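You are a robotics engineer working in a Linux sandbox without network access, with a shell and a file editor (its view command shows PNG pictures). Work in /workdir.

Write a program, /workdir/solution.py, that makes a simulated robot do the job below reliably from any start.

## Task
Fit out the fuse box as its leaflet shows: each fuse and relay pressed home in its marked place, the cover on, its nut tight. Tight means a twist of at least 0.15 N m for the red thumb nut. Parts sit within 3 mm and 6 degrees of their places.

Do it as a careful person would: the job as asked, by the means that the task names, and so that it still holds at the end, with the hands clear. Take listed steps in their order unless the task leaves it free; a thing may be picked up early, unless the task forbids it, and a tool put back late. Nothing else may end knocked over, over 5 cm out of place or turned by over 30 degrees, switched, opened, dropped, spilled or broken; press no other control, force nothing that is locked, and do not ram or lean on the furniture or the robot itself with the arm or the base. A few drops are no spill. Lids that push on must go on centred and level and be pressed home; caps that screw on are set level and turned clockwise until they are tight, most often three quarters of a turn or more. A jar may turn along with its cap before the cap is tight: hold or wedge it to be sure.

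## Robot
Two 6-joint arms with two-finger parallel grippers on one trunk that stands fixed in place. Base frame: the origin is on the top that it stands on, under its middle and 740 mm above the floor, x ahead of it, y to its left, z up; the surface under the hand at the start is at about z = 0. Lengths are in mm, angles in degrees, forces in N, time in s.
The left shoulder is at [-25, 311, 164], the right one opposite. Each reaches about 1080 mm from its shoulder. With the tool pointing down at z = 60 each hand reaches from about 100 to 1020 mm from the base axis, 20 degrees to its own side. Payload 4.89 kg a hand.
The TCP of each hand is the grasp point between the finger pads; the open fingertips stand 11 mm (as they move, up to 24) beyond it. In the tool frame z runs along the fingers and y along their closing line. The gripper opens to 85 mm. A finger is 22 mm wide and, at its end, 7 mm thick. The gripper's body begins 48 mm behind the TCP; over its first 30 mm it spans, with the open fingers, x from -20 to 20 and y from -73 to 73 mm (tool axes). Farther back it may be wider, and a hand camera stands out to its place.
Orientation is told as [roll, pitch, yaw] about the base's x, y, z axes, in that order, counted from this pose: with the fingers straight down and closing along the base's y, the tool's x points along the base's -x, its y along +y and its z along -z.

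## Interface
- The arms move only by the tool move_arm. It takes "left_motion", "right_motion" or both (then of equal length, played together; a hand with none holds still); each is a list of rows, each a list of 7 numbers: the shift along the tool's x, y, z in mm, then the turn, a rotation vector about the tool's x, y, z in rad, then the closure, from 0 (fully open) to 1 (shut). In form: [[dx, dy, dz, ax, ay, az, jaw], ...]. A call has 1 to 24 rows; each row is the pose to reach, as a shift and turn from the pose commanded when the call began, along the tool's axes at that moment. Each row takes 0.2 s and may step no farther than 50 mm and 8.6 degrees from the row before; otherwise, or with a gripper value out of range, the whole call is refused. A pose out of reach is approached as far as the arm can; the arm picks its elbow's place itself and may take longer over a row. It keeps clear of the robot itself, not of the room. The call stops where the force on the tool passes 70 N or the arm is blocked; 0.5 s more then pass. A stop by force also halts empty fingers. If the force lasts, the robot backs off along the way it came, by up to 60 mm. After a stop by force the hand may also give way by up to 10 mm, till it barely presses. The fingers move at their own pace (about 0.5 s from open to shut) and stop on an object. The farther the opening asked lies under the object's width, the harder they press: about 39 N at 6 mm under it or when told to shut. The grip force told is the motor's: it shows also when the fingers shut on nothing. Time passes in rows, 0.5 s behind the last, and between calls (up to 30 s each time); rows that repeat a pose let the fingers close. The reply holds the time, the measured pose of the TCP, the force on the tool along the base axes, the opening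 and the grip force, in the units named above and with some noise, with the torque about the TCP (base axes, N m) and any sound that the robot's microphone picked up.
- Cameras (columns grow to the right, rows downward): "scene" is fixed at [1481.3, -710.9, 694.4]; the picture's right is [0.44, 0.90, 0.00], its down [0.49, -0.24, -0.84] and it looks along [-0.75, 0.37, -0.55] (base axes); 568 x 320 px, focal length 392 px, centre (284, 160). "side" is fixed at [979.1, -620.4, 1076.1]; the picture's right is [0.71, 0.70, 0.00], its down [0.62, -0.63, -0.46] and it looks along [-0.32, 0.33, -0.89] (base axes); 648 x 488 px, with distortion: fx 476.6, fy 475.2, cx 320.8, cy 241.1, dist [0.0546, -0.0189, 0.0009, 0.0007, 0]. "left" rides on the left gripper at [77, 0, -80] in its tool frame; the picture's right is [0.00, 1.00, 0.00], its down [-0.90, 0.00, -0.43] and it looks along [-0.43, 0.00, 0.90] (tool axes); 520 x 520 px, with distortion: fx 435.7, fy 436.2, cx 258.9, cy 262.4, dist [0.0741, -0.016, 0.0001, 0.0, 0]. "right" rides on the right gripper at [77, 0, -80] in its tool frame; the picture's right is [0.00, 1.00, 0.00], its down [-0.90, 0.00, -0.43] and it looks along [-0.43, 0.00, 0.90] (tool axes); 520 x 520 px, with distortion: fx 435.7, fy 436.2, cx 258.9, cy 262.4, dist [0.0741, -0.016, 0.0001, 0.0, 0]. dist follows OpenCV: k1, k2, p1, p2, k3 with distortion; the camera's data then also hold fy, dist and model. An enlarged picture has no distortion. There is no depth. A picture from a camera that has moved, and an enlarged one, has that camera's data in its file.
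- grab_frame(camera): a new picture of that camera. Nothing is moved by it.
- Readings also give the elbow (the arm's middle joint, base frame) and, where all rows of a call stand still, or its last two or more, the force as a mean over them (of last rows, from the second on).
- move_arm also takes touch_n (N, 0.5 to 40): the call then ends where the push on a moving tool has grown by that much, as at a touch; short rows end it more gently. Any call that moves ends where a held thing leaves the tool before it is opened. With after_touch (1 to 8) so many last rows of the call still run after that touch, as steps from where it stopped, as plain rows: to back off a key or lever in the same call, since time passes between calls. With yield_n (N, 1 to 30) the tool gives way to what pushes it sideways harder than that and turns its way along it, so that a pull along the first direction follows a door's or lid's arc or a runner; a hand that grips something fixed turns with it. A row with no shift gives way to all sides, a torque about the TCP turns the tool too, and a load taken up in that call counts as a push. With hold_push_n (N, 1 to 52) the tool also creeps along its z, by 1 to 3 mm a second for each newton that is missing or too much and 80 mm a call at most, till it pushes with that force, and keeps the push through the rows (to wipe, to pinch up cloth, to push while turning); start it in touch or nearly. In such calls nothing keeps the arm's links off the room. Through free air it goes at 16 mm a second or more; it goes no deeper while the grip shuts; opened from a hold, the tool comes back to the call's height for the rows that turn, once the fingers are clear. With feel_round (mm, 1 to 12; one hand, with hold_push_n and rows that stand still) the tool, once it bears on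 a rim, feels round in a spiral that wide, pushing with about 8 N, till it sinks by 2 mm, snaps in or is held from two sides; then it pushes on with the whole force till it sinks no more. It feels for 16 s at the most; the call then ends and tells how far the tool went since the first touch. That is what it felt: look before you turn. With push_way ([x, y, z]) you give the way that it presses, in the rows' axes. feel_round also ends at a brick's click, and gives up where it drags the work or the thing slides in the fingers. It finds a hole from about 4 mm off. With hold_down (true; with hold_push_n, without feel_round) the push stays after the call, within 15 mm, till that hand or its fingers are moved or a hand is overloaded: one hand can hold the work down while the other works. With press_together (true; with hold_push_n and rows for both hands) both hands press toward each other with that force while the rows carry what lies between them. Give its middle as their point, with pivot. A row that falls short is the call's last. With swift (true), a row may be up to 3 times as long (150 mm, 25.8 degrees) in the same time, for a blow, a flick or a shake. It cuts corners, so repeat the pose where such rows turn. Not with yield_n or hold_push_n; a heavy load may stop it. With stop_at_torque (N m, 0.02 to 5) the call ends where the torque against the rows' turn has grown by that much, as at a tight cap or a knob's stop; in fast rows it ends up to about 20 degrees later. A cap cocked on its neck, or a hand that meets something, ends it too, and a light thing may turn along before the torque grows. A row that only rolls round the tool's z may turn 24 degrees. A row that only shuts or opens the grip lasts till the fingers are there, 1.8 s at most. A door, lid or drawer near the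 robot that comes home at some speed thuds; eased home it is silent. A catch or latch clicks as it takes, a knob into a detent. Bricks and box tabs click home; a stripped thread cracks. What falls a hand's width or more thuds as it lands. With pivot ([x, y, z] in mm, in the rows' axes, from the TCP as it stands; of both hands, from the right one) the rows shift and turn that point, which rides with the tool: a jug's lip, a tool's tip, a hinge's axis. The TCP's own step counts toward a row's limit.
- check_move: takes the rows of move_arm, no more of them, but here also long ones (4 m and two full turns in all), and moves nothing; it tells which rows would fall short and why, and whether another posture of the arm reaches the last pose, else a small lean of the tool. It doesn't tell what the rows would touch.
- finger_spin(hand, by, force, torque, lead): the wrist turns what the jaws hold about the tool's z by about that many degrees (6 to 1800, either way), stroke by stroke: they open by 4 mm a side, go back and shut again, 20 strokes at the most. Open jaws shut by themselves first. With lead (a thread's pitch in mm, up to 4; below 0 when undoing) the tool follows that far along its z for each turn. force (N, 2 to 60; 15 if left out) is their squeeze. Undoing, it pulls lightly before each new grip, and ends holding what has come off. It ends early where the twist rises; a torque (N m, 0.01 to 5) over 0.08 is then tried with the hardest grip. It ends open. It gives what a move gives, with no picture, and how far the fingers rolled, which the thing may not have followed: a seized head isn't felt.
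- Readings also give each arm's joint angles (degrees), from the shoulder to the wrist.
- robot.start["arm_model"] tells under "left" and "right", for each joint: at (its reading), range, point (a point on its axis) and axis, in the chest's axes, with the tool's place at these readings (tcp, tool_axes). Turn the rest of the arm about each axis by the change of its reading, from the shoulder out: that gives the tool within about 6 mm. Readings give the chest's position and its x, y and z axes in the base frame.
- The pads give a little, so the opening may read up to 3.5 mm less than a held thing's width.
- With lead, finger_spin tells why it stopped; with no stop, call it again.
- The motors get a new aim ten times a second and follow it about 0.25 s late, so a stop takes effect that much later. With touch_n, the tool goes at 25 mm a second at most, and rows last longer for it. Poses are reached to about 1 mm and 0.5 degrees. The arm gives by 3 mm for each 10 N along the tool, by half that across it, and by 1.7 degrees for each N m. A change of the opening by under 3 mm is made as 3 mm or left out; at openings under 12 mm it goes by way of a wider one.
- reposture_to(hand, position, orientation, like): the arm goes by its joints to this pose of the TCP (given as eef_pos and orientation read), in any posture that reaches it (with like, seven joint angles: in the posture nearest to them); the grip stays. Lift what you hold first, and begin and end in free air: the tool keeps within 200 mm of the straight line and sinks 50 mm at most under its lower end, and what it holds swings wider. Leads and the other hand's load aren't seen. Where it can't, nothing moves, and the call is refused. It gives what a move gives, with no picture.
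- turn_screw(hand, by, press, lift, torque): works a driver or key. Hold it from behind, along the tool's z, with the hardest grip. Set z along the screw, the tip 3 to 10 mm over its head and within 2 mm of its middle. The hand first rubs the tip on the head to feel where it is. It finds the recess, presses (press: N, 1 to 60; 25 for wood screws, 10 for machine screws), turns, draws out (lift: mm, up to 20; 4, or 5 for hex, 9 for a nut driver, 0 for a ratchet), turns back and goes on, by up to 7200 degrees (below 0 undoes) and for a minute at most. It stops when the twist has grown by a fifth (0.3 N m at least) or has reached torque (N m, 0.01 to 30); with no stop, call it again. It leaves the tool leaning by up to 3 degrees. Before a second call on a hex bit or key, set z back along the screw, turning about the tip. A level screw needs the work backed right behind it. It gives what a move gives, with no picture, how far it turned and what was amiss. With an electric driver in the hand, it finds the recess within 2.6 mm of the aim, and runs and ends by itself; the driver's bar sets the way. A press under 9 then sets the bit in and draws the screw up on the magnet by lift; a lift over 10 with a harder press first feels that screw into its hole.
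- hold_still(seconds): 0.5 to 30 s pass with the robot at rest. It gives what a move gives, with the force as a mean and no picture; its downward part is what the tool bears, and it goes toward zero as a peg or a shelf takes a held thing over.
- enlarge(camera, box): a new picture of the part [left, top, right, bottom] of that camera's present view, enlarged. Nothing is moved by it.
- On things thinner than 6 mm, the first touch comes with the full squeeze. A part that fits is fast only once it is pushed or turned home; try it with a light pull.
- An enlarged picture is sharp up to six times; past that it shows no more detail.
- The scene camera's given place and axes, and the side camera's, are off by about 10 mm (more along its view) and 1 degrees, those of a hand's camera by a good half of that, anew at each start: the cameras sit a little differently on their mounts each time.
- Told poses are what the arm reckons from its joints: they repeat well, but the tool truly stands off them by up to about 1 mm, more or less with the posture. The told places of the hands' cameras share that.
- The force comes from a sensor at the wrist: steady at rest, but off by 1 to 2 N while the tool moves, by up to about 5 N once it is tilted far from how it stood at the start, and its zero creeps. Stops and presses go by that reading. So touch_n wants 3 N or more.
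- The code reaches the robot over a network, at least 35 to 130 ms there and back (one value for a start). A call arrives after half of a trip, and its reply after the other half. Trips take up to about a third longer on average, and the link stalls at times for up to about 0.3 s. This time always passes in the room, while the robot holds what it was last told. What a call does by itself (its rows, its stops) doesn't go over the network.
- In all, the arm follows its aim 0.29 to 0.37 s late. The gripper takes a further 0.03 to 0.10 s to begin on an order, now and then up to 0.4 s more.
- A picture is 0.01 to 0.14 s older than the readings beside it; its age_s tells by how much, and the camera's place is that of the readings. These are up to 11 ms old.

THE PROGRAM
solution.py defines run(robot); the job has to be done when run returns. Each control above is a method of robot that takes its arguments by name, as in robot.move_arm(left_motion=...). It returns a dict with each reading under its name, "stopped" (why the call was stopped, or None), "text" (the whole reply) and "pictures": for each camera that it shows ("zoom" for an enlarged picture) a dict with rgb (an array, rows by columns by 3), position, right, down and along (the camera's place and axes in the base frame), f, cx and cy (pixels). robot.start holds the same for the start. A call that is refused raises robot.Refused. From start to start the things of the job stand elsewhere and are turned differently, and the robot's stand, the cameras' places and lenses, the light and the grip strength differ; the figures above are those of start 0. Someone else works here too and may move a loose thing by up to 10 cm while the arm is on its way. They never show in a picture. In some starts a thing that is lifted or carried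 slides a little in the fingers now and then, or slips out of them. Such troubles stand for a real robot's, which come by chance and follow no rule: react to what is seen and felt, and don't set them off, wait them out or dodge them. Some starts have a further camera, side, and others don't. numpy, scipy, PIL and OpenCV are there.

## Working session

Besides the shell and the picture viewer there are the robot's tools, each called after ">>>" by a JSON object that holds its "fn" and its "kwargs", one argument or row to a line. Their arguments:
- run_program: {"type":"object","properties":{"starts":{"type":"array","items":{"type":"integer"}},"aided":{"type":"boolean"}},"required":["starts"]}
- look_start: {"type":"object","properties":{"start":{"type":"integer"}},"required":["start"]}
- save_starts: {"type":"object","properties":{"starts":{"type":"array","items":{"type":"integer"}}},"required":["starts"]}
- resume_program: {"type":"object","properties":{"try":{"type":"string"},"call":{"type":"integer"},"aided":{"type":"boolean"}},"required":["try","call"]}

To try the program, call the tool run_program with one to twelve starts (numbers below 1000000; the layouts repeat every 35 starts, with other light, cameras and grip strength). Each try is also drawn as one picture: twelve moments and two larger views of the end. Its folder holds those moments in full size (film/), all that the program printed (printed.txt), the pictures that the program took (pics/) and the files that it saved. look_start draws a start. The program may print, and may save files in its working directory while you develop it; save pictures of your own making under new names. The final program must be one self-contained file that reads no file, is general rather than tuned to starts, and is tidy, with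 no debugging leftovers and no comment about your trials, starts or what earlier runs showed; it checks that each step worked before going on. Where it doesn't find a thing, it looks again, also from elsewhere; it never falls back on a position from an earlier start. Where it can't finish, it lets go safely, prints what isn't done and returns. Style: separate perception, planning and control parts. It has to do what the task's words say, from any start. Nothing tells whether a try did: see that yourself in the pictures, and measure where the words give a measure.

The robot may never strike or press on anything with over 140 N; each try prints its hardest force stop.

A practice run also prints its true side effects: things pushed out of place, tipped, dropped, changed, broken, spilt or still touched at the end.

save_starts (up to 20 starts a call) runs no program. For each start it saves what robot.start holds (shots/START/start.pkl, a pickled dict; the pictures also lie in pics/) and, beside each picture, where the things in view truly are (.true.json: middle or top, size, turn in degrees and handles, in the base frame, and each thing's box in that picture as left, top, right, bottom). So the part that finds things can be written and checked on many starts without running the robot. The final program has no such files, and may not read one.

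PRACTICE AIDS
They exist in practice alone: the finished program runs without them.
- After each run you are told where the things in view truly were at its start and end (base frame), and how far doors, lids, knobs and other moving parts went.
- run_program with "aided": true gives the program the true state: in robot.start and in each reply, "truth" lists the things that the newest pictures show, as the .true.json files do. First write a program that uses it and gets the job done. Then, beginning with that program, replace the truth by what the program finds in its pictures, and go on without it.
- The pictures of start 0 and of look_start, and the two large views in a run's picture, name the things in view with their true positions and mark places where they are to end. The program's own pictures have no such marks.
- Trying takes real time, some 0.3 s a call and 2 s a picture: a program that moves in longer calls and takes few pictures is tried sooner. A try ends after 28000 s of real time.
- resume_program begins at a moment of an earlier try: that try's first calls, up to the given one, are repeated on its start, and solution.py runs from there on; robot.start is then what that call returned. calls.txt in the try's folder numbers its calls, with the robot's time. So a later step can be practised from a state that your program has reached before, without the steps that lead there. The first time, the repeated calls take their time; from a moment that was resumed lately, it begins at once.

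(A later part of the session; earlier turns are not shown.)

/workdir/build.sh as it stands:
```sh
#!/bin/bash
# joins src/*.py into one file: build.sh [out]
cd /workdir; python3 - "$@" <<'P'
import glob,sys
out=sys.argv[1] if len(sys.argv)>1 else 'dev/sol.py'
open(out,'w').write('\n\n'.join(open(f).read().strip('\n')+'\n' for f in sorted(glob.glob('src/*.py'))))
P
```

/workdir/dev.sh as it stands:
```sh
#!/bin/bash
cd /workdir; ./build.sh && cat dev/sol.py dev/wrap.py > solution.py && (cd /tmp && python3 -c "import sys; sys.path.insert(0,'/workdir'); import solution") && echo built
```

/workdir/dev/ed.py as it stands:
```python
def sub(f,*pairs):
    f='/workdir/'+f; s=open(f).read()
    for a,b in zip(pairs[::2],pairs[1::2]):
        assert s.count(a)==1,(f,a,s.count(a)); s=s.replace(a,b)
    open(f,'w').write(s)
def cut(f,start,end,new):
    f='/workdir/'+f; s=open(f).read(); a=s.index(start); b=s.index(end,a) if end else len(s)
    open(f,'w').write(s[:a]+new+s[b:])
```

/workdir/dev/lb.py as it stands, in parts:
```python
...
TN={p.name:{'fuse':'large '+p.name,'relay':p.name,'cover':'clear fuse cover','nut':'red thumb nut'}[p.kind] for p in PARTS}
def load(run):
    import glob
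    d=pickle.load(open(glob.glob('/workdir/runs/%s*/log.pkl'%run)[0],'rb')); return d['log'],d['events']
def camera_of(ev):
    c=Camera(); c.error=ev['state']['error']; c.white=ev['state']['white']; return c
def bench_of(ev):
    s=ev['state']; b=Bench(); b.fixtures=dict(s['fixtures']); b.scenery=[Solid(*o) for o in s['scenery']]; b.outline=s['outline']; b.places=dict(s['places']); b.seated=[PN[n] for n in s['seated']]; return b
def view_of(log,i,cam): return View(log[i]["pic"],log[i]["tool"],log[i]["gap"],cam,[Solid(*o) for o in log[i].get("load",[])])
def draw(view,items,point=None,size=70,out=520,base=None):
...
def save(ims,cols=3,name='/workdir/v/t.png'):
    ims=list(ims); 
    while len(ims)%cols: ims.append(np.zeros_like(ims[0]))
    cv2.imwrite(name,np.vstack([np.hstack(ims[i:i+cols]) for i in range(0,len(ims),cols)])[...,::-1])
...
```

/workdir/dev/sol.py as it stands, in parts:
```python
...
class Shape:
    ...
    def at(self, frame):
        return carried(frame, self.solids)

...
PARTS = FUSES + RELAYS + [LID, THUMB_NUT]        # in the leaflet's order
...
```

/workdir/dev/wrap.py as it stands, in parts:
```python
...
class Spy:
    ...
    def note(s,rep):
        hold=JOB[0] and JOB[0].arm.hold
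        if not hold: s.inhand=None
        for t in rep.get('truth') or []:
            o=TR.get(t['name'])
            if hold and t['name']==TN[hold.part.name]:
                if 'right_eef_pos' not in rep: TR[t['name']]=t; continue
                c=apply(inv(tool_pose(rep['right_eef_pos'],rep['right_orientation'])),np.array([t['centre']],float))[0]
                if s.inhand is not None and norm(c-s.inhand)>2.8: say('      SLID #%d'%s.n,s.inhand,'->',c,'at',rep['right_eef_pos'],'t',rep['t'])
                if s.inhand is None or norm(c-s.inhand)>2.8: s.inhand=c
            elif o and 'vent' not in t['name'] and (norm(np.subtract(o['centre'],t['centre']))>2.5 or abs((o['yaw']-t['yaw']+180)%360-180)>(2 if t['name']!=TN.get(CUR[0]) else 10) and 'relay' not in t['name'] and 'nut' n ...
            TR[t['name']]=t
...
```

```bash
cd /workdir && python3 - <<'P'
exec(open('/workdir/dev/ed.py').read())
sub('dev/wrap.py',"""            o=TR.get(t['name'])
""","""            if 'yaw' not in t or 'centre' not in t: continue
            o=TR.get(t['name'])
""")
P
cat > dev/tr.sh <<'S'
#!/bin/bash
# tr.sh run [from-regex] [n]
f=$(ls /workdir/runs/$1*/trace.txt | head -1)
awk -v p="${2:-.}" '$0~p{s=1} s' $f | grep -v '^    #[0-9]* picture' | sed -e "s/move_a //; s/{'touch_n': \([0-9]*\).0}/T\1/" | cut -c1-${W:-190} | head -${3:-60}
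S
chmod +x dev/tr.sh; dev/tr.sh 022_start9 '== cover'; echo; dev/tr.sh 022_start10 '== thumb' 90
```

```text
== cover
 grasp e90 ('lean 45', array([ 2.5,  9.3, 80.2]), 36.0) 0.3s
  refit e91 1.41 moved 1.7/0.3 err [ 0.3  1.2 -0.5] yaw -0.2 tilt 0.0/0
 goal e92 (0, array([ 0.,  0., 15.])) 0.1s
  check e93 True block [ 875.  -241.8] -2.55 ([874.0, -242.0], -3.0)
    #409 T4 [871.6, -251.6, 118.8] [0.1, 45.2, -107.5] F [-2.8, -0.2, -1.7] gap 34.7 the force
  touch at +23.5 [-0.4 -0.2]
      SLID #410 [-26.   -0.9  40.2] -> [-23.4   0.   39.9] at [869.9, -252.9, 92.6] t 837.7
    #410 {'hold_push_n': 12, 'feel_round': 4} [869.9, -252.9, 92.6] [-0.6, 45.8, -106.4] F [4.1, -7.4, 6.2] gap 34.7  [-2.0, -1.1, -2.2]
    #412 {'hold_push_n': 20} [869.8, -252.8, 90.9] [-0.5, 46.1, -105.9] F [0.0, -6.7, 17.8] gap 34.7 
  close_cover [-2.2 -1.3 -4.4]
  => True 1s [873.0, -241.0, 48.0]
== thumb nut
  locate e94 22s 2 block [ 873.6 -242.6] -2.73 ([874.0, -242.0], -3.0)
 grasp e95 ('lean 0', array([ 0. ,  0. , 31.3]), 27.4) 0.7s
  refit e96 1.56 moved 0.6/0.0 err [-0.1  0.2 -0.5] yaw 13.5 tilt 0.0/0
 goal e97 (0, array([ 0.,  0., 81.])) 0.3s
  check e98 True block [ 873.6 -242.6] -2.73 ([874.0, -242.0], -3.0)
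    #434 T4 [873.6, -242.5, 123.3] [0.0, 0.2, 12.0] F [-1.3, -1.6, 1.7] gap 27.9 the force
  touch at +10.6 [-0.1  0. ]
    #435 {'hold_push_n': 6, 'feel_round': 3} [872.8, -242.8, 118.5] [0.0, -0.3, 11.9] F [0.1, -1.2, 1.9] gap 27.9 it sank and bears again, or is held from [-0.6, -0.5, -4.3]
    #436 finger {'by': 120, 'force': 20, 'torque': 0.25, 'lead': 1.0} [873.6, -242.3, 118.3] [0.1, 0.0, -108.1] F [-0.6, -0.8, 0.7] gap 41.5  120.0
  start_nut [-0.1  0.   4.5]
    #438 finger {'by': 720, 'force': 20, 'torque': 0.25, 'lead': 1.0} [873.1, -243.1, 116.4] [0.2, -0.4, -107.6] F [-0.7, -1.1, 0.2] gap 41.5  720.0
    #439 finger {'by': 720, 'force': 20, 'torque': 0.25, 'lead': 1.0} [873.3, -242.6, 116.1] [-0.7, -0.8, -108.3] F [-0.8, -0.8, 1.0] gap 41.5  720.0
    #440 finger {'by': 720, 'force': 20, 'torque': 0.25, 'lead': 1.0} [872.9, -242.3, 115.9] [-0.5, 0.8, 30.5] F [-0.5, -0.4, 0.5] gap 42.5 the twist at the wrist rose to the torqu 620.0
  => True 23s [873.0, -242.0, 88.0]
calls 442 pictures 66 cpu 95
SUM ["gre:the fingers didn't", 'slide', 'gre:there is no room t', 'gre:there is no room t', 'slide']

== thumb nut
  locate e156 23s 2 block [ 843.  -234.8] 0.08 ([843.0, -235.0], 0.0)
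 grasp e157 ('lean 0', array([ 0. ,  0. , 28.8]), 27.4) 0.8s
  refit e158 1.61 moved 2.9/0.0 err [-0.  -1.9 -0.5] yaw 22.6 tilt 0.0/0
 goal e159 (0, array([ 0.,  0., 81.])) 0.4s
      SLID #696 [ 1.9  0.2 22.2] -> [-17.7 -23.9 107.6] at [844.4, -318.4, 115.3] t 1355.6
    #696 {} [844.4, -318.4, 115.3] [-0.4, -0.3, -33.6] F [-1.7, -0.5, -0.3] gap 0.0 the held thing left the tool; the comman
  !! SETBACK it slipped out of the fingers
  found thumb nut 1.64 [ 845.  -348.2   12.6] err [-1.   0.8  3.6] yaw 18.3 tilt 2.5/0
  find e160 0s missing []
 grasp e161 ('lean 1', array([-0.2, -0.9, 31.2]), 27.4) 0.7s
  refit e162 1.56 moved 0.6/0.0 err [-1.6  1.   3.6] yaw 18.3 tilt 2.5/0
 goal e163 (0, array([ 0.,  0., 81.])) 0.3s
  check e164 True block [ 843.  -234.8] 0.08 ([843.0, -235.0], 0.0)
    #712 T4 [843.9, -234.6, 122.8] [-0.3, 2.4, 15.0] F [-2.0, -0.1, 0.1] gap 28.1 the force
  touch at +10.2 [-0.  -0.1]
    #713 {'hold_push_n': 6, 'feel_round': 3} [843.6, -234.8, 122.7] [0.0, 1.5, 15.1] F [-1.3, 0.8, 0.3] gap 28.1 it sank and bears again, or is held from [-0.3, -0.2, -0.1]
  !! SETBACK it didn't go over the stud
  locate e165 21s 2 block [ 841.9 -234.1] -0.07 ([842.0, -235.0], 0.0)
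 goal e166 (0, array([ 0.,  0., 81.])) 0.3s
  check e167 True block [ 841.9 -234.1] -0.07 ([842.0, -235.0], 0.0)
    #725 T4 [843.6, -233.9, 127.9] [0.1, 2.4, 14.8] F [-1.9, -0.9, -0.6] gap 27.5 the force
  touch at +15.3 [ 0.7 -0. ]
    #726 {'hold_push_n': 6, 'feel_round': 3} [843.2, -234.6, 123.3] [-0.2, 2.7, 14.7] F [-2.6, 0.0, 0.4] gap 27.2 it sank and bears again, or is held from [-0.2, -0.9, -4.2]
    #727 finger {'by': 120, 'force': 20, 'torque': 0.25, 'lead': 1.0} [844.1, -234.2, 126.7] [-1.2, 2.3, 0.0] F [-1.5, -0.5, -0.1] gap 0.0 the grip shut on nothing 39.0
    #728 T4 [844.1, -234.2, 126.7] [-1.2, 2.2, 0.0] F [-1.8, -0.3, 0.3] gap 0.0 the force
  start_nut [ 1.2 -0.3 14.1]
    #729 finger {'by': 720, 'force': 20, 'torque': 0.25, 'lead': 1.0} [844.1, -234.2, 126.7] [-1.2, 2.2, 0.0] F [-1.5, -0.3, 0.0] gap 0.0 the jaws are shut, and hold nothing 0.0
  !! SETBACK the jaws are shut, and hold nothing
  locate e168 21s 2 block [ 842.  -234.3] -0.26 ([842.0, -235.0], 0.0)
  find e169 0s missing ['thumb nut']
  follow_up e170 2
  follow_up e171 11
  follow_up e172 20
  follow_up e173 29
  => False 82s [842.0, -235.0, 94.0]
== thumb nut
  follow_up e174 9
  follow_up e175 18
  follow_up e176 27
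  => False 11s [842.0, -235.0, 94.0]
calls 851 pictures 189 cpu 234
SUM ['yel:the fingers met so', 'yel:slipped out of the', 'whi:slipped out of the', 'check-block', 'gre:slipped out of the', 'gre:there is nothing u', 'gre:there is nothing u', 'putback', 'gr
```

```bash
cd /workdir && sed -n '712,714p;727p' runs/022_start10/calls.txt | cut -c1-400; cat runs/02*/trace.txt | grep feel_round | sed -e 's/.*gap [0-9.]* //' -e 's/\[.*\]//' | sort | uniq -c; dev/tr.sh 022_start10 '== green' 120
```

```text
712 1383.0 s move_arm
713 1387.3 s move_arm
714 1389.0 s move_arm
727 1451.2 s finger_spin
      4  
      6 it sank and bears again, or is held from 
     87 it sank and bears again, or is held from  snap
== green fuse
 grasp e23 ('lean 23', array([21.9,  0. , 20.3]), 29.0) 0.3s
  refit e24 1.41 moved 2.7/0.7 err [ 0.  -1.7  0.5] yaw 0.4 tilt 88.5/88
 goal e25 (1, array([ 26.5, -20. ,  18. ])) 0.1s
  slots due 2 seen (3, 3.4)
  check e26 True stand [ 648.1 -314. ] -0.00 ([648.0, -315.0], 0.0)
    #126 T4 [674.7, -355.7, 37.9] [-0.3, 65.8, -90.3] F [-2.3, -1.8, 4.6] gap 28.8 the force
  touch at +0.2 [0.1 0. ]
 grasp e27 ('lean 0', array([ 0. ,  0. , 29.9]), 9.2) 0.7s
  refit e28 1.29 moved 2.3/1.7 err [ 1.9 -0.2 -0. ] yaw 1.7 tilt 0.0/0
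 goal e29 (0, array([-40.5, -24. ,  34. ])) 0.1s
  slots due 11 seen (12, 0.2)
  check e30 True block [ 844.3 -232. ] 0.10 ([843.0, -235.0], 0.0)
    #142 T4 [803.3, -256.7, 74.1] [-0.1, -0.2, 89.9] F [-1.0, -1.0, 1.2] gap 9.2 the force
  touch at +10.0 [-0.5 -0.6]
    #143 {'hold_push_n': 26, 'feel_round': 4} [803.4, -257.2, 63.6] [-0.2, -0.1, 90.0] F [-1.0, -0.2, 2.4] gap 9.2 it sank and bears again, or is held from [-0.2, 0.0, -9.7] snap
  plugged True [-0.4 -1.1 -0.5]
  => True 2s [803.0, -259.0, 39.0]
== orange fuse
 grasp e31 ('lean 23', array([21.9,  0. , 20.3]), 29.0) 0.3s
  refit e32 1.38 moved 0.5/0.2 err [1.9 0.8 0.5] yaw -0.4 tilt 88.5/88
 goal e33 (1, array([ 26.5, -20. ,  18. ])) 0.1s
  slots due 2 seen (3, 3.4)
  check e34 True stand [ 648.1 -314. ] -0.00 ([648.0, -315.0], 0.0)
    #160 T4 [674.8, -356.0, 37.9] [0.1, 65.9, -90.1] F [-1.7, -1.4, 3.6] gap 28.8 the force
  touch at -0.7 [ 0.2 -0.5]
 grasp e35 ('lean 0', array([ 0. , -1.5, 29.9]), 9.2) 0.6s
  refit e36 1.03 moved 2.1/1.7 err [ 1.7 -0.  -0. ] yaw 1.7 tilt 0.0/0
 goal e37 (0, array([-13.5, -24. ,  34. ])) 0.1s
  slots due 11 seen (13, 0.2)
  check e38 True block [ 844.3 -232.2] 0.06 ([843.0, -235.0], 0.0)
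    #183 T4 [830.8, -257.7, 73.5] [0.2, 0.1, 90.2] F [-1.3, -0.7, 0.7] gap 9.2 the force
  touch at +10.1 [ 0.  -0.4]
    #184 {'hold_push_n': 26, 'feel_round': 4} [830.4, -258.2, 63.3] [0.1, 0.1, 90.1] F [-0.8, -0.4, 1.8] gap 9.2 it sank and bears again, or is held from [-0.4, 0.0, -9.4] snap
  plugged True [-0.4 -0.9 -0.1]
  => True 2s [830.0, -258.0, 39.0]
== red fuse
 grasp e39 ('lean 23', array([21.9,  0. , 20.3]), 29.0) 0.3s
  refit e40 1.37 moved 3.2/0.3 err [-2.7  1.6  0.5] yaw 0.0 tilt 88.5/88
 goal e41 (1, array([ 26.5, -20. ,  18. ])) 0.1s
  slots due 2 seen (3, 3.0)
  check e42 True stand [ 648.1 -314. ] -0.00 ([648.0, -315.0], 0.0)
    #200 T4 [674.9, -355.8, 37.7] [0.1, 66.2, -89.7] F [-2.3, -1.9, 4.2] gap 28.8 the force
  touch at -0.6 [ 0.3 -0.3]
 grasp e43 ('lean 0', array([ 0. , -1.5, 29.9]), 9.2) 0.6s
  refit e44 1.28 moved 1.9/1.3 err [ 2.5 -0.2 -0. ] yaw 1.3 tilt 0.0/0
 goal e45 (0, array([ 13.5, -24. ,  34. ])) 0.1s
  slots due 10 seen (13, 0.6)
  check e46 True block [ 843.7 -232.2] 0.10 ([843.0, -235.0], 0.0)
    #216 T4 [857.2, -258.0, 73.7] [-0.1, 0.2, 89.9] F [-2.1, -0.2, -0.2] gap 9.2 the force
  touch at +10.0 [-0.  -0.4]
    #217 {'hold_push_n': 26, 'feel_round': 4} [857.5, -258.4, 63.4] [0.1, -0.1, 90.0] F [-2.4, -0.8, 2.4] gap 9.2 it sank and bears again, or is held from [0.2, -0.1, -9.1] snap
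  plugged True [ 0.3 -0.8 -0.3]
  => True 2s [857.0, -258.0, 39.0]
== blue fuse
 grasp e47 ('lean 23', array([21.9, -0. , 20.3]), 29.0) 0.4s
  refit e48 1.60 moved 2.0/0.4 err [1.  2.3 0.5] yaw 0.1 tilt 88.5/88
 goal e49 (1, array([ 26.5, -20. ,  18. ])) 0.1s
  slots due 2 seen (3, 3.0)
  check e50 True stand [ 648.1 -314. ] -0.00 ([648.0, -315.0], 0.0)
    #234 T4 [674.4, -355.8, 49.6] [0.4, 65.9, -89.5] F [-1.4, -2.6, 4.8] gap 28.8 the force
  touch at +10.9 [-0.2 -0.1]
    #236 T4 [674.7, -357.4, 37.8] [-0.6, 66.1, -90.9] F [-2.5, -2.2, 3.3] gap 28.8 the force
  touch at -0.9 [ 0.1 -0.2]
 grasp e51 ('lean 0', array([ 0. ,  0. , 29.9]), 9.2) 0.7s
  refit e52 1.39 moved 0.6/0.8 err [ 1.7  0.6 -0. ] yaw 0.2 tilt 0.0/0
 goal e53 (0, array([ 40.5, -24. ,  34. ])) 0.1s
  slots due 8 seen (8, 0.5)
  check e54 True block [ 843.3 -232.5] 0.13 ([843.0, -235.0], 0.0)
    #255 T4 [884.2, -256.9, 73.3] [0.3, -0.1, 90.2] F [-0.4, 0.2, 1.1] gap 9.2 the force
  touch at +9.4 [ 0.3 -0.1]
    #256 {'hold_push_n': 26, 'feel_round': 4} [884.4, -256.8, 63.5] [0.0, 0.1, 90.1] F [-1.6, 0.2, 2.3] gap 9.2 it sank and bears again, or is held from [0.1, 0.1, -8.8] snap
  plugged True [ 0.5 -0.  -0.4]
  => True 2s [884.0, -258.0, 39.0]
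== white fuse
 grasp e55 ('lean 7', array([23.1,  0. , 10.1]), 29.0) 0.2s
  refit e56 1.40 moved 1.4/0.2 err [1.1 2.  0.5] yaw -0.2 tilt 88.5/88
 goal e57 (2, array([-25. ,  10. ,  22.4])) 0.1s
  slots due 2 seen None
  check e58 True stand [ 648.1 -314. ] -0.00 ([648.0, -314.0], 0.0)
    #271 T4 [623.8, -313.7, 45.5] [-0.1, -7.5, -90.2] F [-1.1, 0.4, 0.0] gap 28.8 the force
  touch at +0.0 [ 0.7 -0.1]
 grasp e59 ('lean 23', array([21.9,  0. , 20.3]), 29.0) 0.3s
  refit e60 1.56 moved 4.6/0.1 err [1.  2.5 0.5] yaw 0.1 tilt 88.5/88
 goal e61 (1, array([ 26.5, -20. ,  18. ])) 0.1s
      SLID #285 [-2.9  0.4 25.6] -> [ 42.  -36.7 127.1] at [661.0, -346.3, 91.6] t 534.0
    #285 {} [661.0, -346.3, 91.6] [45.1, 35.6, -24.4] F [-2.0, -1.3, 2.3] gap 0.0 the held thing left the tool; the comman
  !! SETBACK it slipped out of the fingers
  find e62 0s missing ['white fuse']
  follow_up e63 2
  found white fuse 1.60 [ 603.2 -246.2   22.7] err [2.2 0.3 0.5] yaw 175.9 tilt 88.5/87
  find e64 1s missing []
 grasp e65 ('lean 45', array([20.4, -0. , 23.1]), 29.0) 0.2s
  refit e66 1.55 moved 0.4/0.0 err [ 2.  -0.1  0.5] yaw 176.0 tilt 88.5/87
      TRUTH #302 large white fuse [595.0, -246.0, 22.0] 0.0 -> [595.0, -246.0, 22.0] -11.0 88 tcp [614.6, -247.7, 43.7] t 559.6
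 goal e67 (1, array([ 26.5, 100. ,  18. ])) 0.2s
  slots due 1 seen None
  check e68 True stand [ 648.1 -314. ] -0.00 ([648.0, -314.0], 0.0)
    #310 T4 [674.3, -235.0, 42.9] [-0.1, -43.6, 90.0] F [-2.4, -1.1, 3.9] gap 28.8 the force
  touch at +1.7 [-0.3 -0.3]
 grasp e69 ('lean 0', array([ 0. ,  0. , 29.9]), 9.2) 0.5s
  refit e70 1.13 moved 1.6/0.6 err [ 2.2  0.2 -0. ] yaw -0.6 tilt 0.0/0
 goal e71 (0, array([ 67.5, -24. ,  34. ])) 0.2s
  slots due 5 seen (6, 3.4)
  check e72 True block [ 841.7 -235.5] 0.16 ([843.0, -235.0], 0.0)
    #333 T4 [909.7, -260.2, 75.7] [-0.2, -0.1, -89.5] F [-1.1, 0.6, -0.3] gap 9.2 the force
  touch at +11.3 [ 0.4 -0.2]
    #334 {'hold_push_n': 26, 'feel_round': 4} [911.2, -260.9, 64.0] [0.6, -0.1, -90.1] F [-1.4, 0.3, 2.0] gap 9.2 it sank and bears again, or is held from [0.6, -0.5, -10.2] snap
  plugged True [ 1.9 -0.9 -0.4]
  => True 7s [911.0, -258.0, 39.0]
== black relay
 grasp e73 ('lean 38', array([17.4, -0. , 19.4]), 27.8) 0.5s
  refit e74 1.48 moved 2.1/0.1 err [ 1.1 -1.   0. ] yaw 0.4 tilt 90.0/90
 goal e75 (1, array([-25.,   0.,  29.])) 0.1s
  slots due 0 seen None
  check e76 True stand [ 648.1 -314. ] -0.00 ([648.0, -314.0], 0.0)
    #349 T4 [623.1, -331.3, 49.7] [0.3, -52.5, 89.6] F [-1.6, -1.9, 3.5] gap 28.1 the force
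  touch at +1.1 [ 0.  -0.7]
 grasp e77 ('lean 0', array([ 0. ,  0. , 31.8]), 27.8) 0.5s
  refit e78 1.16 moved 1.1/0.2 err [ 2.1 -0.2 -0.5] yaw -0.2 tilt 0.0/0
```

```bash
cd /workdir && dev/tr.sh 022_start10 '== grey' 125
```

```text
== grey relay
 grasp e84 ('lean 30', array([15.2, -0. , 18.2]), 27.8) 0.7s
  refit e85 1.21 moved 3.5/0.6 err [-1.7  1.7  3.4] yaw 0.0 tilt 90.8/90
 goal e86 (1, array([-25.,   0.,  29.])) 0.1s
  slots due 0 seen None
  check e87 True stand [ 648.1 -314. ] -0.00 ([648.0, -314.0], 0.0)
    #391 T4 [637.9, -314.1, 49.1] [0.2, 60.7, 0.2] F [-1.7, -0.3, -1.2] gap 28.1 the force
  touch at +2.6 [ 0.1 -0.1]
 grasp e88 ('lean 0', array([ 0. ,  0. , 31.8]), 27.8) 0.5s
  refit e89 1.13 moved 5.2/0.4 err [-1.  -1.3 -0.5] yaw 0.4 tilt 0.0/0
 goal e90 (0, array([40., 22., 34.])) 0.2s
      SLID #403 [ 1.9 -0.8 23.9] -> [-22.   30.7 113.8] at [657.5, -300.3, 150.7] t 749.8
    #403 {} [657.5, -300.3, 150.7] [-0.2, -0.5, -89.5] F [-1.7, 0.9, -0.7] gap 0.0 the held thing left the tool; the comman
  !! SETBACK it slipped out of the fingers
      TRUTH #404 grey relay [688.0, -323.0, 37.0] 162.0 -> [682.0, -321.0, 37.0] 163.0 180 tcp [658.0, -334.3, 143.5] t 751.5
  found grey relay 1.22 [ 681.6 -320.1   32. ] err [-2.2 -4.3 -5. ] yaw 88.5 tilt 90.0/180
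  find e91 1s missing []
 grasp e92 ('lean 30', array([-0. , 17.8, 16.9]), 27.8) 0.4s
  refit e93 1.21 moved 1.0/0.8 err [-3.1 -4.3 -5. ] yaw 89.4 tilt 90.0/180
 goal e94 (1, array([-25.,   0.,  29.])) 0.1s
  slots due 1 seen None
  check e95 True stand [ 648.1 -314. ] -0.00 ([648.0, -314.0], 0.0)
  !! SETBACK there is nothing under it
  locate e96 0s 2 stand [ 644.6 -313.7] -1.83 ([648.0, -314.0], 0.0)
 goal e97 (1, array([-25.,   0.,  29.])) 0.1s
  slots due 1 seen None
  check e98 True stand [ 644.6 -313.7] -1.83 ([648.0, -314.0], 0.0)
  !! SETBACK there is nothing under it
  locate e99 0s 2 stand [ 647.  -314.5] -0.06 ([648.0, -314.0], 0.0)
 goal e100 None 0.0s
  PUT BACK
    #438 T4 [682.5, -316.0, 50.6] [0.2, -30.2, -107.4] F [-1.0, 0.5, -2.1] gap 28.1 the force
  found grey relay 0.98 [ 679.  -318.2   32. ] err [-3.6 -3.4 -5. ] yaw 90.6 tilt 90.0/180
  find e101 1s missing []
 grasp e102 ('lean 22', array([-0. , 17.9, 21.7]), 27.8) 0.4s
  refit e103 1.17 moved 1.3/0.4 err [-3.4 -4.8 -5. ] yaw 90.2 tilt 90.0/180
 goal e104 (1, array([-25.,   0.,  29.])) 0.1s
  slots due 0 seen None
  check e105 True stand [ 647.  -314.5] -0.06 ([648.0, -314.0], 0.0)
  !! SETBACK there is nothing under it
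  locate e106 0s 2 stand [ 645.9 -314. ] -1.48 ([648.0, -314.0], 0.0)
 goal e107 (1, array([-25.,   0.,  29.])) 0.1s
  slots due 0 seen None
  check e108 True stand [ 645.9 -314. ] -1.48 ([648.0, -314.0], 0.0)
      SLID #471 [-2.7 -1.  15.9] -> [-3.6  0.  18.4] at [638.6, -313.5, 46.4] t 866.1
  !! SETBACK there is nothing under it
  locate e109 0s 2 stand [ 645.8 -313.8] -1.75 ([648.0, -314.0], 0.0)
 goal e110 None 0.0s
  PUT BACK
    #478 T4 [681.2, -310.9, 52.5] [0.0, -22.3, -107.0] F [-1.9, 1.0, -1.8] gap 28.1 the force
  found grey relay 0.99 [ 676.  -319.3   32. ] err [-0.5  5.9 -5. ] yaw -89.1 tilt 90.0/180
  find e111 1s missing []
 grasp e112 ('lean 30', array([ 0. , 17.8, 18.4]), 27.8) 0.7s
  refit e113 1.34 moved 3.0/1.5 err [ 2.5  6.4 -5. ] yaw -90.6 tilt 90.0/180
 goal e114 (1, array([-25.,   0.,  29.])) 0.1s
  slots due 0 seen None
  check e115 True stand [ 645.8 -313.8] -1.75 ([648.0, -314.0], 0.0)
  !! SETBACK there is nothing under it
  locate e116 0s 2 stand [ 645.4 -313.6] -1.60 ([648.0, -314.0], 0.0)
 goal e117 (1, array([-25.,   0.,  29.])) 0.1s
  slots due 1 seen None
  check e118 True stand [ 645.4 -313.6] -1.60 ([648.0, -314.0], 0.0)
  !! SETBACK there is nothing under it
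  locate e119 0s 2 stand [ 646.9 -314.5] -0.17 ([648.0, -314.0], 0.0)
 goal e120 None 0.0s
  PUT BACK
    #516 T4 [677.3, -323.7, 49.9] [-0.3, -30.2, 71.5] F [-2.0, -1.5, 3.3] gap 28.1 the force
  found grey relay 0.87 [ 679.2 -317.2   31. ] err [ 1.2  2.8 -0.5] yaw -1.0 tilt 180.0/180
  find e121 1s missing []
 grasp e122 None 0.4s
 slide [6. 0. 0.] 0.6s
  refit e123 1.03 moved 4.2/0.6 err [-2.6  1.1 -0.5] yaw -0.4 tilt 180.0/180
    #529 T4 [674.7, -319.2, 79.2] [0.2, -0.1, -149.7] F [-1.6, -0.4, 0.3] gap 0.0 the force
  touch at +12.0 [-0.7 -0.3]
      TRUTH #530 grey relay [678.0, -320.0, 37.0] 162.0 -> [683.0, -319.0, 36.0] 162.0 180 tcp [680.3, -319.0, 78.7] t 978.3
    #530 {'hold_push_n': 5} [680.3, -319.0, 78.7] [0.2, -0.3, -149.7] F [-3.7, -0.6, 4.6] gap 0.0 
  found grey relay 1.09 [ 681.3 -318.1   31. ] err [-1.7  0.9 -0.5] yaw 89.1 tilt 180.0/180
  find e124 1s missing []
 grasp e125 None 0.4s
 slide [6. 0. 0.] 0.7s
  refit e126 1.09 moved 0.9/0.1 err [-2.   0.1 -0.5] yaw 89.2 tilt 180.0/180
    #541 T4 [681.2, -318.7, 79.2] [-0.4, 0.1, -149.9] F [-0.6, 0.0, 0.0] gap 0.0 the force
  touch at +12.0 [0.2 0.2]
      TRUTH #542 grey relay [683.0, -319.0, 37.0] 162.0 -> [689.0, -320.0, 36.0] 162.0 180 tcp [687.5, -318.9, 78.7] t 997.1
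    #542 {'hold_push_n': 5} [687.5, -318.9, 78.7] [-0.4, 0.0, -149.9] F [-4.3, -0.8, 3.9] gap 0.0 
  found grey relay 1.11 [ 687.2 -318.7   31. ] err [-1.8  1.3 -0.5] yaw 89.7 tilt 180.0/180
  find e127 1s missing []
 grasp e128 None 0.4s
 slide [6. 0. 0.] 0.6s
  refit e129 1.10 moved 0.8/0.3 err [-2.3  0.8 -0.5] yaw 89.4 tilt 180.0/180
    #553 T4 [686.8, -319.0, 79.1] [0.0, -0.1, -150.4] F [-2.4, -0.1, -0.2] gap 0.0 the force
  touch at +11.9 [0.1 0.2]
      TRUTH #554 grey relay [689.0, -320.0, 37.0] 162.0 -> [695.0, -320.0, 36.0] 162.0 180 tcp [692.8, -319.1, 79.0] t 1015.8
    #554 {'hold_push_n': 5} [692.8, -319.1, 79.0] [0.1, -0.2, -150.5] F [-3.7, 0.1, 5.3] gap 0.0 
  found grey relay 1.10 [ 692.9 -318.6   31. ] err [-2.1  1.4 -0.5] yaw 89.9 tilt 180.0/180
  find e130 1s missing []
 grasp e131 None 0.4s
 slide [6. 0. 0.] 0.6s
  refit e132 1.08 moved 0.6/0.4 err [-2.3  0.8 -0.5] yaw 89.5 tilt 180.0/180
    #565 T4 [692.6, -319.0, 79.2] [-0.2, 0.1, -149.6] F [-1.8, -0.3, 0.7] gap 0.0 the force
  touch at +12.0 [-0.1  0.2]
      TRUTH #566 grey relay [695.0, -320.0, 37.0] 162.0 -> [700.0, -320.0, 36.0] 162.0 180 tcp [698.6, -319.0, 79.0] t 1034.5
    #566 {'hold_push_n': 5} [698.6, -319.0, 79.0] [-0.2, 0.1, -149.6] F [-2.4, -0.6, 4.6] gap 0.0 
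  found grey relay 0.91 [ 698.4 -318.7   31. ] err [-1.6  1.3 -0.5] yaw 1.3 tilt 180.0/180
  find e133 1s missing []
 grasp e134 None 0.4s
 slide [2.3 5.5 0. ] 0.5s
  refit e135 1.04 moved 0.9/1.1 err [-2.2  0.5 -0.5] yaw 0.2 tilt 180.0/180
    #577 T4 [698.1, -319.6, 79.2] [0.3, -0.1, -150.1] F [-1.8, -1.1, -0.1] gap 0.0 the force
  touch at +12.0 [ 0.3 -0.1]
      TRUTH #578 grey relay [700.0, -320.0, 37.0] 162.0 -> [703.0, -315.0, 36.0] 162.0 180 tcp [701.1, -315.2, 78.9] t 1053.0
    #578 {'hold_push_n': 5} [701.1, -315.2, 78.9] [0.5, -0.2, -150.2] F [-1.8, -2.1, 4.9] gap 0.0 
      TRUTH #579 grey relay [703.0, -315.0, 36.0] 162.0 -> [722.0, -347.0, 14.0] -89.0 90 tcp [700.6, -314.1, 124.4] t 1054.9
  found grey relay 1.23 [ 715.5 -346.5   16.8] err [-1.   0.7  3. ] yaw 90.2 tilt 92.5/90
  find e136 1s missing []
 grasp e137 ('lean 38', array([ 0. , 19.6, 18.5]), 27.8) 0.3s
 slide [6. 0. 0.] 0.3s
  refit e138 1.20 moved 0.5/1.3 err [-1.1  1.   3. ] yaw 88.9 tilt 92.5/90
    #589 T4 [715.1, -345.6, 52.2] [-0.1, 0.1, -150.3] F [-1.6, 0.0, -0.2] gap 0.0 the force
  touch at -1.7 [-0.3  0.4]
      TRUTH #590 grey relay [722.0, -347.0, 14.0] -89.0 -> [729.0, -347.0, 14.0] -89.0 90 tcp [721.4, -345.6, 52.0] t 1073.5
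    #590 {'hold_push_n': 5} [721.4, -345.6, 52.0] [0.0, 0.1, -150.3] F [-3.4, -0.6, 3.1] gap 0.0 
  found grey relay 1.12 [ 720.9 -345.8   14. ] err [-2.6  1.5  0. ] yaw 92.5 tilt 90.0/90
  find e139 1s missing []
 grasp e140 ('lean 30', array([17.8,  0. , 18.4]), 27.8) 0.4s
```

View /workdir/runs/022_start10/film.png

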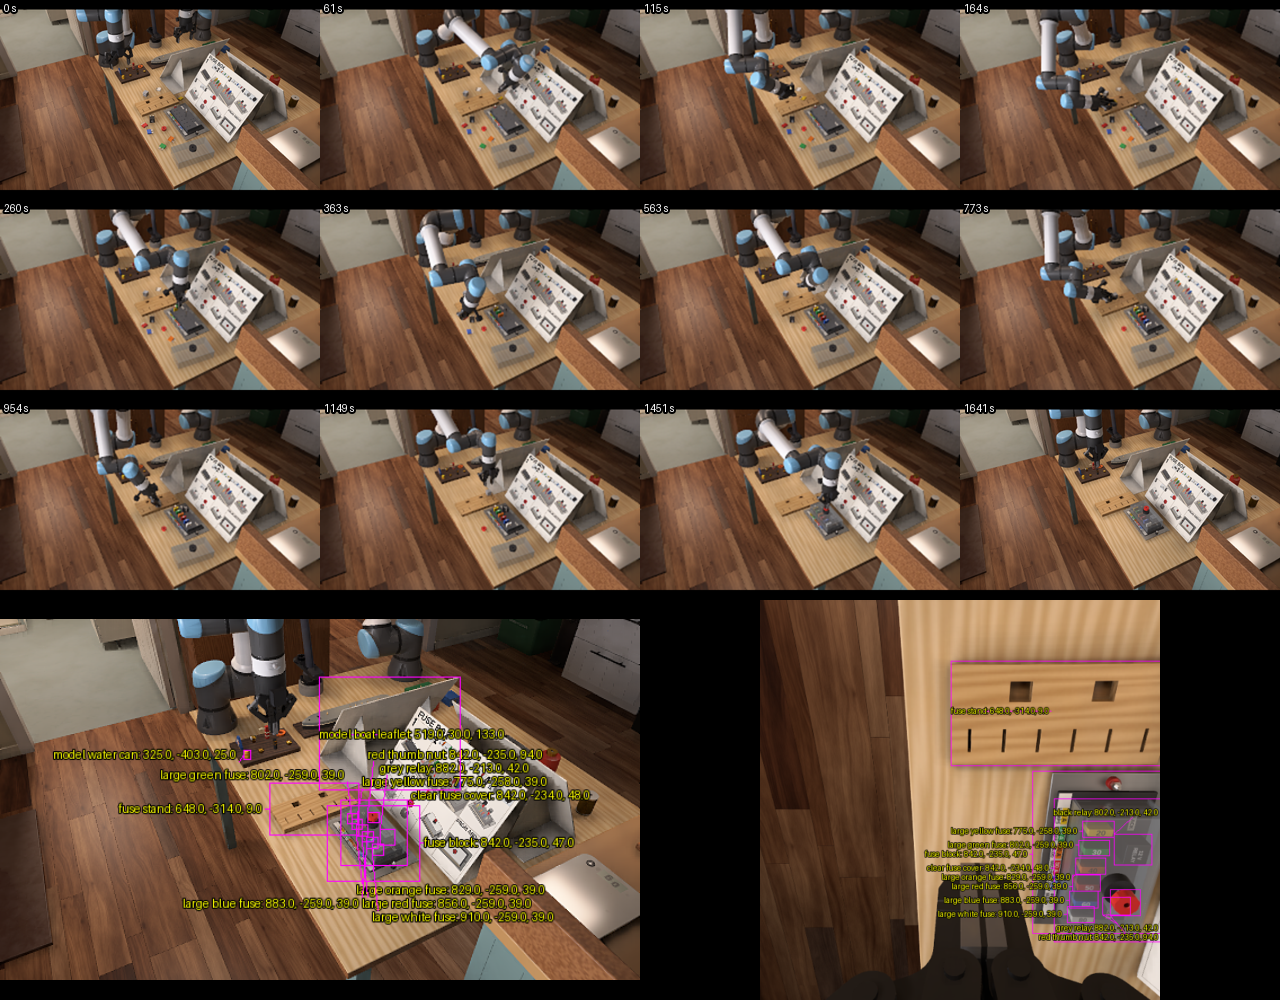

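```bash
cd /workdir && dev/tr.sh 022_start6 'found yel' 16 | grep -v found; dev/tr.sh 022_start6 '== yel' 24; echo; dev/tr.sh 022_start9 '== green' 44; echo;  grep -B3 -A3 'False block' runs/022_start5/trace.txt | cut -c1-150; dev/tr.sh 022_start5 '== green' 16
```

```text
  find e0 25s missing []
survey 28s cam [ 0.1  2.4 -3.6  0.2 -0.3 -0.3] block [ 858.5 -235.4] -0.05 ([860.0, -235.0], 0.0) stand [ 646.1 -315.3] -0.04 ([648.0, -315.0], 0.0) scenery [(array([893., -29.]), 0, array([
== yellow fuse
 grasp e2 None 0.0s
 slide None 0.0s
  !! SETBACK there is no room to grip it
  find e3 0s missing []
 grasp e4 None 0.0s
 slide None 0.1s
  !! SETBACK there is no room to grip it
== yellow fuse
 grasp e2 None 0.0s
 slide None 0.0s
  !! SETBACK there is no room to grip it
  found yellow fuse 1.34 [ 722.2 -249.2    8. ] err [-0.7  0.6 -0.4] yaw -92.6 tilt 95.5/91
  find e3 0s missing []
 grasp e4 None 0.0s
 slide None 0.1s
  !! SETBACK there is no room to grip it
  found yellow fuse 1.46 [ 722.3 -250.1   10.2] err [-0.5 -0.2  1.1] yaw -93.0 tilt 89.7/91
  find e5 0s missing []
 grasp e6 None 0.0s
 slide None 0.1s
  !! SETBACK there is no room to grip it
  found yellow fuse 1.46 [ 722.5 -250.7    9.9] err [-0.5 -0.8  1.2] yaw -91.8 tilt 92.7/91
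  find e7 0s missing []
 grasp e8 None 0.0s
 slide None 0.1s
  !! SETBACK there is no room to grip it
  found yellow fuse 1.47 [ 722.7 -250.    10. ] err [-0.2 -0.2  0.9] yaw -92.8 tilt 89.2/91
  find e9 0s missing []
 grasp e10 None 0.0s
 slide None 0.1s
  !! SETBACK there is no room to grip it

== green fuse
 grasp e10 ('lean 23', array([21.9,  0. , 20.3]), 29.0) 0.3s
  refit e11 1.53 moved 2.2/0.3 err [0.6 1.3 0.5] yaw -0.3 tilt 88.5/88
      TRUTH #57 large green fuse [520.0, -375.0, 4.0] -129.0 -> [555.0, -308.0, 4.0] -130.0 88 tcp [530.0, -362.4, 56.5] t 125.8
  !! SETBACK the fingers didn't close on it
  found green fuse 1.64 [ 559.6 -302.6    4.7] err [0.8 0.8 0.5] yaw 0.8 tilt 88.5/88
  find e12 0s missing []
 grasp e13 ('lean 0', array([21.8,  0. , 11.6]), 29.0) 0.4s
  refit e14 1.56 moved 0.7/0.4 err [1.2 1.4 0.5] yaw 0.3 tilt 88.5/88
 goal e15 (2, array([-25. , 102. ,  22.4])) 0.4s
  slots due 3 seen (3, 0.4)
  check e16 True stand [ 647.7 -315.2] -0.10 ([648.0, -314.0], 0.0)
    #81 T4 [623.3, -225.2, 44.7] [0.1, 0.1, 89.9] F [-0.1, -0.1, 1.2] gap 28.8 the force
  touch at +0.1 [ 0.4 -0.9]
 grasp e17 ('lean 23', array([21.9, -0. , 20.3]), 29.0) 0.3s
  refit e18 1.61 moved 2.5/0.1 err [ 1.1 -1.1  0.5] yaw -0.0 tilt 88.5/88
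 goal e19 (1, array([ 26.5, -20. ,  18. ])) 0.1s
  slots due 3 seen (3, 0.3)
  check e20 True stand [ 647.7 -315.2] -0.10 ([648.0, -314.0], 0.0)
    #99 T4 [673.9, -357.2, 38.8] [0.0, 65.9, -90.1] F [-3.4, -0.7, -1.1] gap 29.1 the force
  touch at +0.9 [-0.3  0.3]
 grasp e21 ('lean 0', array([ 0. , -0. , 29.9]), 9.2) 0.7s
  refit e22 1.21 moved 1.4/1.2 err [ 0.1 -0.2 -0. ] yaw 1.1 tilt 0.0/0
 goal e23 (0, array([-40.5, -24. ,  34. ])) 0.1s
  slots due 13 seen (14, 0.6)
  check e24 True block [ 874.9 -243.5] -2.34 ([874.0, -242.0], -3.0)
    #115 T4 [833.3, -265.1, 74.8] [-0.1, -0.3, 87.5] F [-0.4, 0.0, 0.3] gap 9.3 the force
  touch at +10.4 [-0.2  0.4]
    #116 {'hold_push_n': 26, 'feel_round': 4} [832.5, -263.7, 63.5] [-0.1, 0.0, 87.5] F [-1.0, -0.5, 2.7] gap 9.3 it sank and bears again, or is held from [-0.3, 0.9, -10.4] snap
  plugged True [-1.   1.8 -0.9]
  => True 4s [833.0, -264.0, 39.0]
== orange fuse
 grasp e25 ('lean 23', array([21.9, -0. , 20.3]), 29.0) 0.3s
  refit e26 1.40 moved 1.6/0.3 err [-1.4  0.5  0.5] yaw -0.4 tilt 88.5/88
 goal e27 (1, array([ 26.5, -20. ,  18. ])) 0.1s
  slots due 2 seen (3, 0.3)
  check e28 True stand [ 647.7 -315.2] -0.10 ([648.0, -314.0], 0.0)
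    #132 T4 [674.4, -357.4, 38.9] [0.0, 66.1, -90.2] F [-3.6, -0.8, -0.4] gap 28.8 the force
  touch at +0.6 [ 0.2 -0.5]
 grasp e29 ('lean 0', array([ 0. , -1.5, 29.9]), 9.2) 0.6s
  refit e30 1.00 moved 1.8/0.9 err [ 0.2  0.2 -0. ] yaw 0.8 tilt 0.0/0
 goal e31 (0, array([-13.5, -24. ,  34. ])) 0.1s
  slots due 11 seen (12, 0.5)
  check e32 True block [ 875.3 -243. ] -2.69 ([874.0, -242.0], -3.0)

 goal e36 (0, array([-13.5, -24. ,  34. ])) 0.1s
    #176 picture 32
  slots due 14 seen (14, 3.9)
  check e37 False block [ 890.7 -301.3] -73.09 ([890.0, -302.0], -73.0)
    #178 picture 33
    #180 picture 34
  locate e38 1s 2 block [ 887.4 -301.4] -73.16 ([890.0, -302.0], -73.0)
--
 goal e59 (0, array([ 40.5, -24. ,  34. ])) 0.1s
    #274 picture 45
  slots due 7 seen (8, 3.9)
  check e60 False block [ 887.  -300.6] -73.10 ([890.0, -302.0], -73.0)
    #276 picture 46
    #278 picture 47
  locate e61 2s 2 block [ 888.8 -300.4] -73.07 ([890.0, -302.0], -73.0)
--
 goal e78 (0, array([-40.,  22.,  34.])) 0.2s
    #355 picture 56
  slots due 6 seen (8, 3.8)
  check e79 False block [ 890.5 -300.6] -73.29 ([890.0, -302.0], -73.0)
    #357 picture 57
    #359 picture 58
  locate e80 8s 2 block [ 887.4 -301.3] -73.15 ([890.0, -302.0], -73.0)
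== green fuse
 grasp e13 ('lean 23', array([21.9,  0. , 20.3]), 29.0) 0.3s
  refit e14 1.50 moved 2.3/0.7 err [-2.9  1.6  0.5] yaw 0.1 tilt 88.5/88
      TRUTH #72 large green fuse [743.0, -444.0, 4.0] -166.0 -> [814.0, -455.0, 4.0] -164.0 88 tcp [754.7, -438.6, 57.8] t 150.0
  !! SETBACK the fingers didn't close on it
  find e15 0s missing ['green fuse']
  follow_up e16 2
  found green fuse 1.57 [ 816.  -451.9    4.7] err [-3.8  1.5  0.5] yaw 0.3 tilt 88.5/88
  find e17 0s missing []
 grasp e18 ('lean 23', array([21.9,  0. , 20.3]), 29.0) 0.3s
  refit e19 1.51 moved 0.1/0.1 err [-3.9  1.4  0.5] yaw 0.2 tilt 88.5/88
 goal e20 (1, array([ 26.5, -60. ,  18. ])) 0.1s
  slots due 3 seen (4, 2.8)
  check e21 True stand [ 646.3 -314.1] 0.01 ([648.0, -315.0], 0.0)
    #103 T4 [672.9, -395.3, 37.5] [-0.2, 65.9, -90.3] F [1.9, 1.0, 0.4] gap 28.9 the force
  touch at -0.5 [ 0.1 -0.2]
```

```bash
cd /workdir && grep -n -E 'slide \[|TRUTH|lean|==|touch' runs/022_start6/trace.txt | head -14 | cut -c1-170; grep -n -B3 -A8 'TRUTH.*yellow' runs/022_start6/trace.txt | cut -c1-170 | head -40; cat > dev/r7.py <<'P'
exec(open('/workdir/dev/lb.py').read())
# r7 run event part : draws the views of an event
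ims=[]
for a in sys.argv[1:]:
    run,i,pn=a.split(':'); log,E=load(run); e=E[int(i)]; p=[p for p in PARTS if p.name.startswith(pn)][0]
    cam=camera_of(e); B=bench_of(e)
    F=e['result'][p.name][0] if e['kind']=='find' and p.name in e['result'] else B.places.get(p.name)
    c=np.array(e['truth'][TN[p.name]]['centre'],float)
    for k in range(min(e.get('nviews',1),3)):
        v=view_of(log,e['pic']-k,cam)
        ims+=[draw(v,[(p.shape.at(F),(255,0,255))] if F is not None else [],c,int(os.environ.get('S',130)),400)]
save(ims,min(3,len(ims)))
P
python3 dev/r7.py 022_start6:3:yel 022_start10:91:grey 022_start10:101:grey
```

```text
23:== yellow fuse
165:== green fuse
166: grasp e42 ('lean 23', array([21.9,  0. , 20.3]), 29.0) 0.3s
173:    #115 move_a {'touch_n': 4.0} [673.0, -357.1, 37.6] [-0.1, 66.0, -90.2] F [0.2, -1.0, 0.3] gap 28.8 the force
174:  touch at -0.7 [0.5 0. ]
175: grasp e46 ('lean 0', array([ 0. ,  0. , 29.9]), 9.2) 0.7s
178:      TRUTH #123 large white fuse [737.0, -352.0, 4.0] 41.0 -> [802.0, -393.0, 4.0] 41.0 88 tcp [673.8, -334.9, 47.5] t 198.2
183:    #132 move_a {'touch_n': 4.0} [818.6, -257.1, 73.5] [-0.3, 0.2, 89.9] F [1.2, -1.2, 1.4] gap 9.1 the force
184:  touch at +9.8 [0.5 0.3]
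188:== orange fuse
190: slide [ 0. 18.  0.] 0.3s
193:    #141 move_a {'touch_n': 4.0} [655.9, -169.1, 34.4] [6.3, -20.2, 116.6] F [-0.5, 0.9, 0.9] gap 0.0 the force
194:  touch at -1.0 [0.6 0.1]
195:      TRUTH #142 large orange fuse [658.0, -168.0, 4.0] 149.0 -> [657.0, -150.0, 4.0] 150.0 88 tcp [655.5, -151.0, 34.4] t 233.9
387-  refit e118 1.35 moved 1.9/1.7 err [-1.   2.2  1.1] yaw -90.9 tilt 90.5/91
388-    #415 move_a {'touch_n': 4.0} [719.7, -249.0, 36.9] [15.1, 0.0, 90.1] F [-0.3, 0.2, 1.0] gap 0.0 the force
389-  touch at -2.0 [-0.6 -0.2]
390:      TRUTH #416 large yellow fuse [723.0, -245.0, 9.0] 172.0 -> [723.0, -239.0, 9.0] 172.0 90 tcp [720.3, -178.2, 24.3] t 749.0
391-    #416 move_a {'hold_push_n': 5} [720.3, -178.2, 24.3] [15.0, 0.1, 90.1] F [-0.6, -4.2, 6.0] gap 0.0 
392-    #417 move_a {'hold_push_n': 5} [719.2, -167.6, 24.9] [15.1, -0.1, 90.1] F [-0.1, -0.3, -1.4] gap 0.0 
393-    #420 picture 98
394-    #422 picture 99
395-  find e119 0s missing ['yellow fuse']
396-    #424 picture 100
397-    #426 picture 101
398-  follow_up e120 2
--
413-  refit e125 1.03 moved 3.8/2.9 err [-2.8 -2.7  0.4] yaw -91.5 tilt 91.4/90
414-    #441 move_a {'touch_n': 4.0} [719.4, -244.0, 39.4] [0.0, 15.2, -90.1] F [-0.2, 0.6, 0.4] gap 0.0 the force
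415-  touch at +0.1 [ 0.2 -1. ]
416:      TRUTH #442 large yellow fuse [723.0, -239.0, 9.0] 172.0 -> [723.0, -236.0, 9.0] 172.0 90 tcp [719.0, -172.1, 25.8] t 793.1
417-    #442 move_a {'hold_push_n': 5} [719.0, -172.1, 25.8] [0.0, 15.0, -90.0] F [-0.4, -4.7, 5.4] gap 0.0 
418-    #443 move_a {'hold_push_n': 5} [719.4, -163.5, 27.1] [0.0, 15.2, -90.1] F [0.1, -0.5, 0.0] gap 0.0 
419-    #446 picture 107
420-    #448 picture 108
421-  find e126 0s missing ['yellow fuse']
422-    #450 picture 109
423-    #452 picture 110
424-  follow_up e127 2
--
439-  refit e132 1.18 moved 0.2/2.3 err [-3.  -1.9  0.9] yaw -90.4 tilt 92.3/90
440-    #466 move_a {'touch_n': 4.0} [719.3, -239.0, 39.3] [-0.1, 15.0, -90.0] F [-0.5, -0.4, 1.0] gap 0.0 the force
441-  touch at -0.4 [0.2 0.2]
442:      TRUTH #467 large yellow fuse [723.0, -236.0, 9.0] 172.0 -> [722.0, -232.0, 9.0] 172.0 90 tcp [719.6, -168.1, 25.8] t 832.5
443-    #467 move_a {'hold_push_n': 5} [719.6, -168.1, 25.8] [0.0, 14.8, -90.0] F [0.6, -4.0, 5.2] gap 0.0 
444-    #468 move_a {'hold_push_n': 5} [719.1, -157.9, 26.8] [-0.1, 15.0, -90.0] F [0.1, -1.0, 0.4] gap 0.0 
445-    #471 picture 116
446-    #473 picture 117
447-  find e133 0s missing ['yellow fuse']
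448-    #475 picture 118
449-    #477 picture 119
450-  follow_up e134 2
--
458-  refit e137 1.20 moved 0.2/1.1 err [-2.3 -1.4  0.6] yaw -90.9 tilt 90.5/90
```

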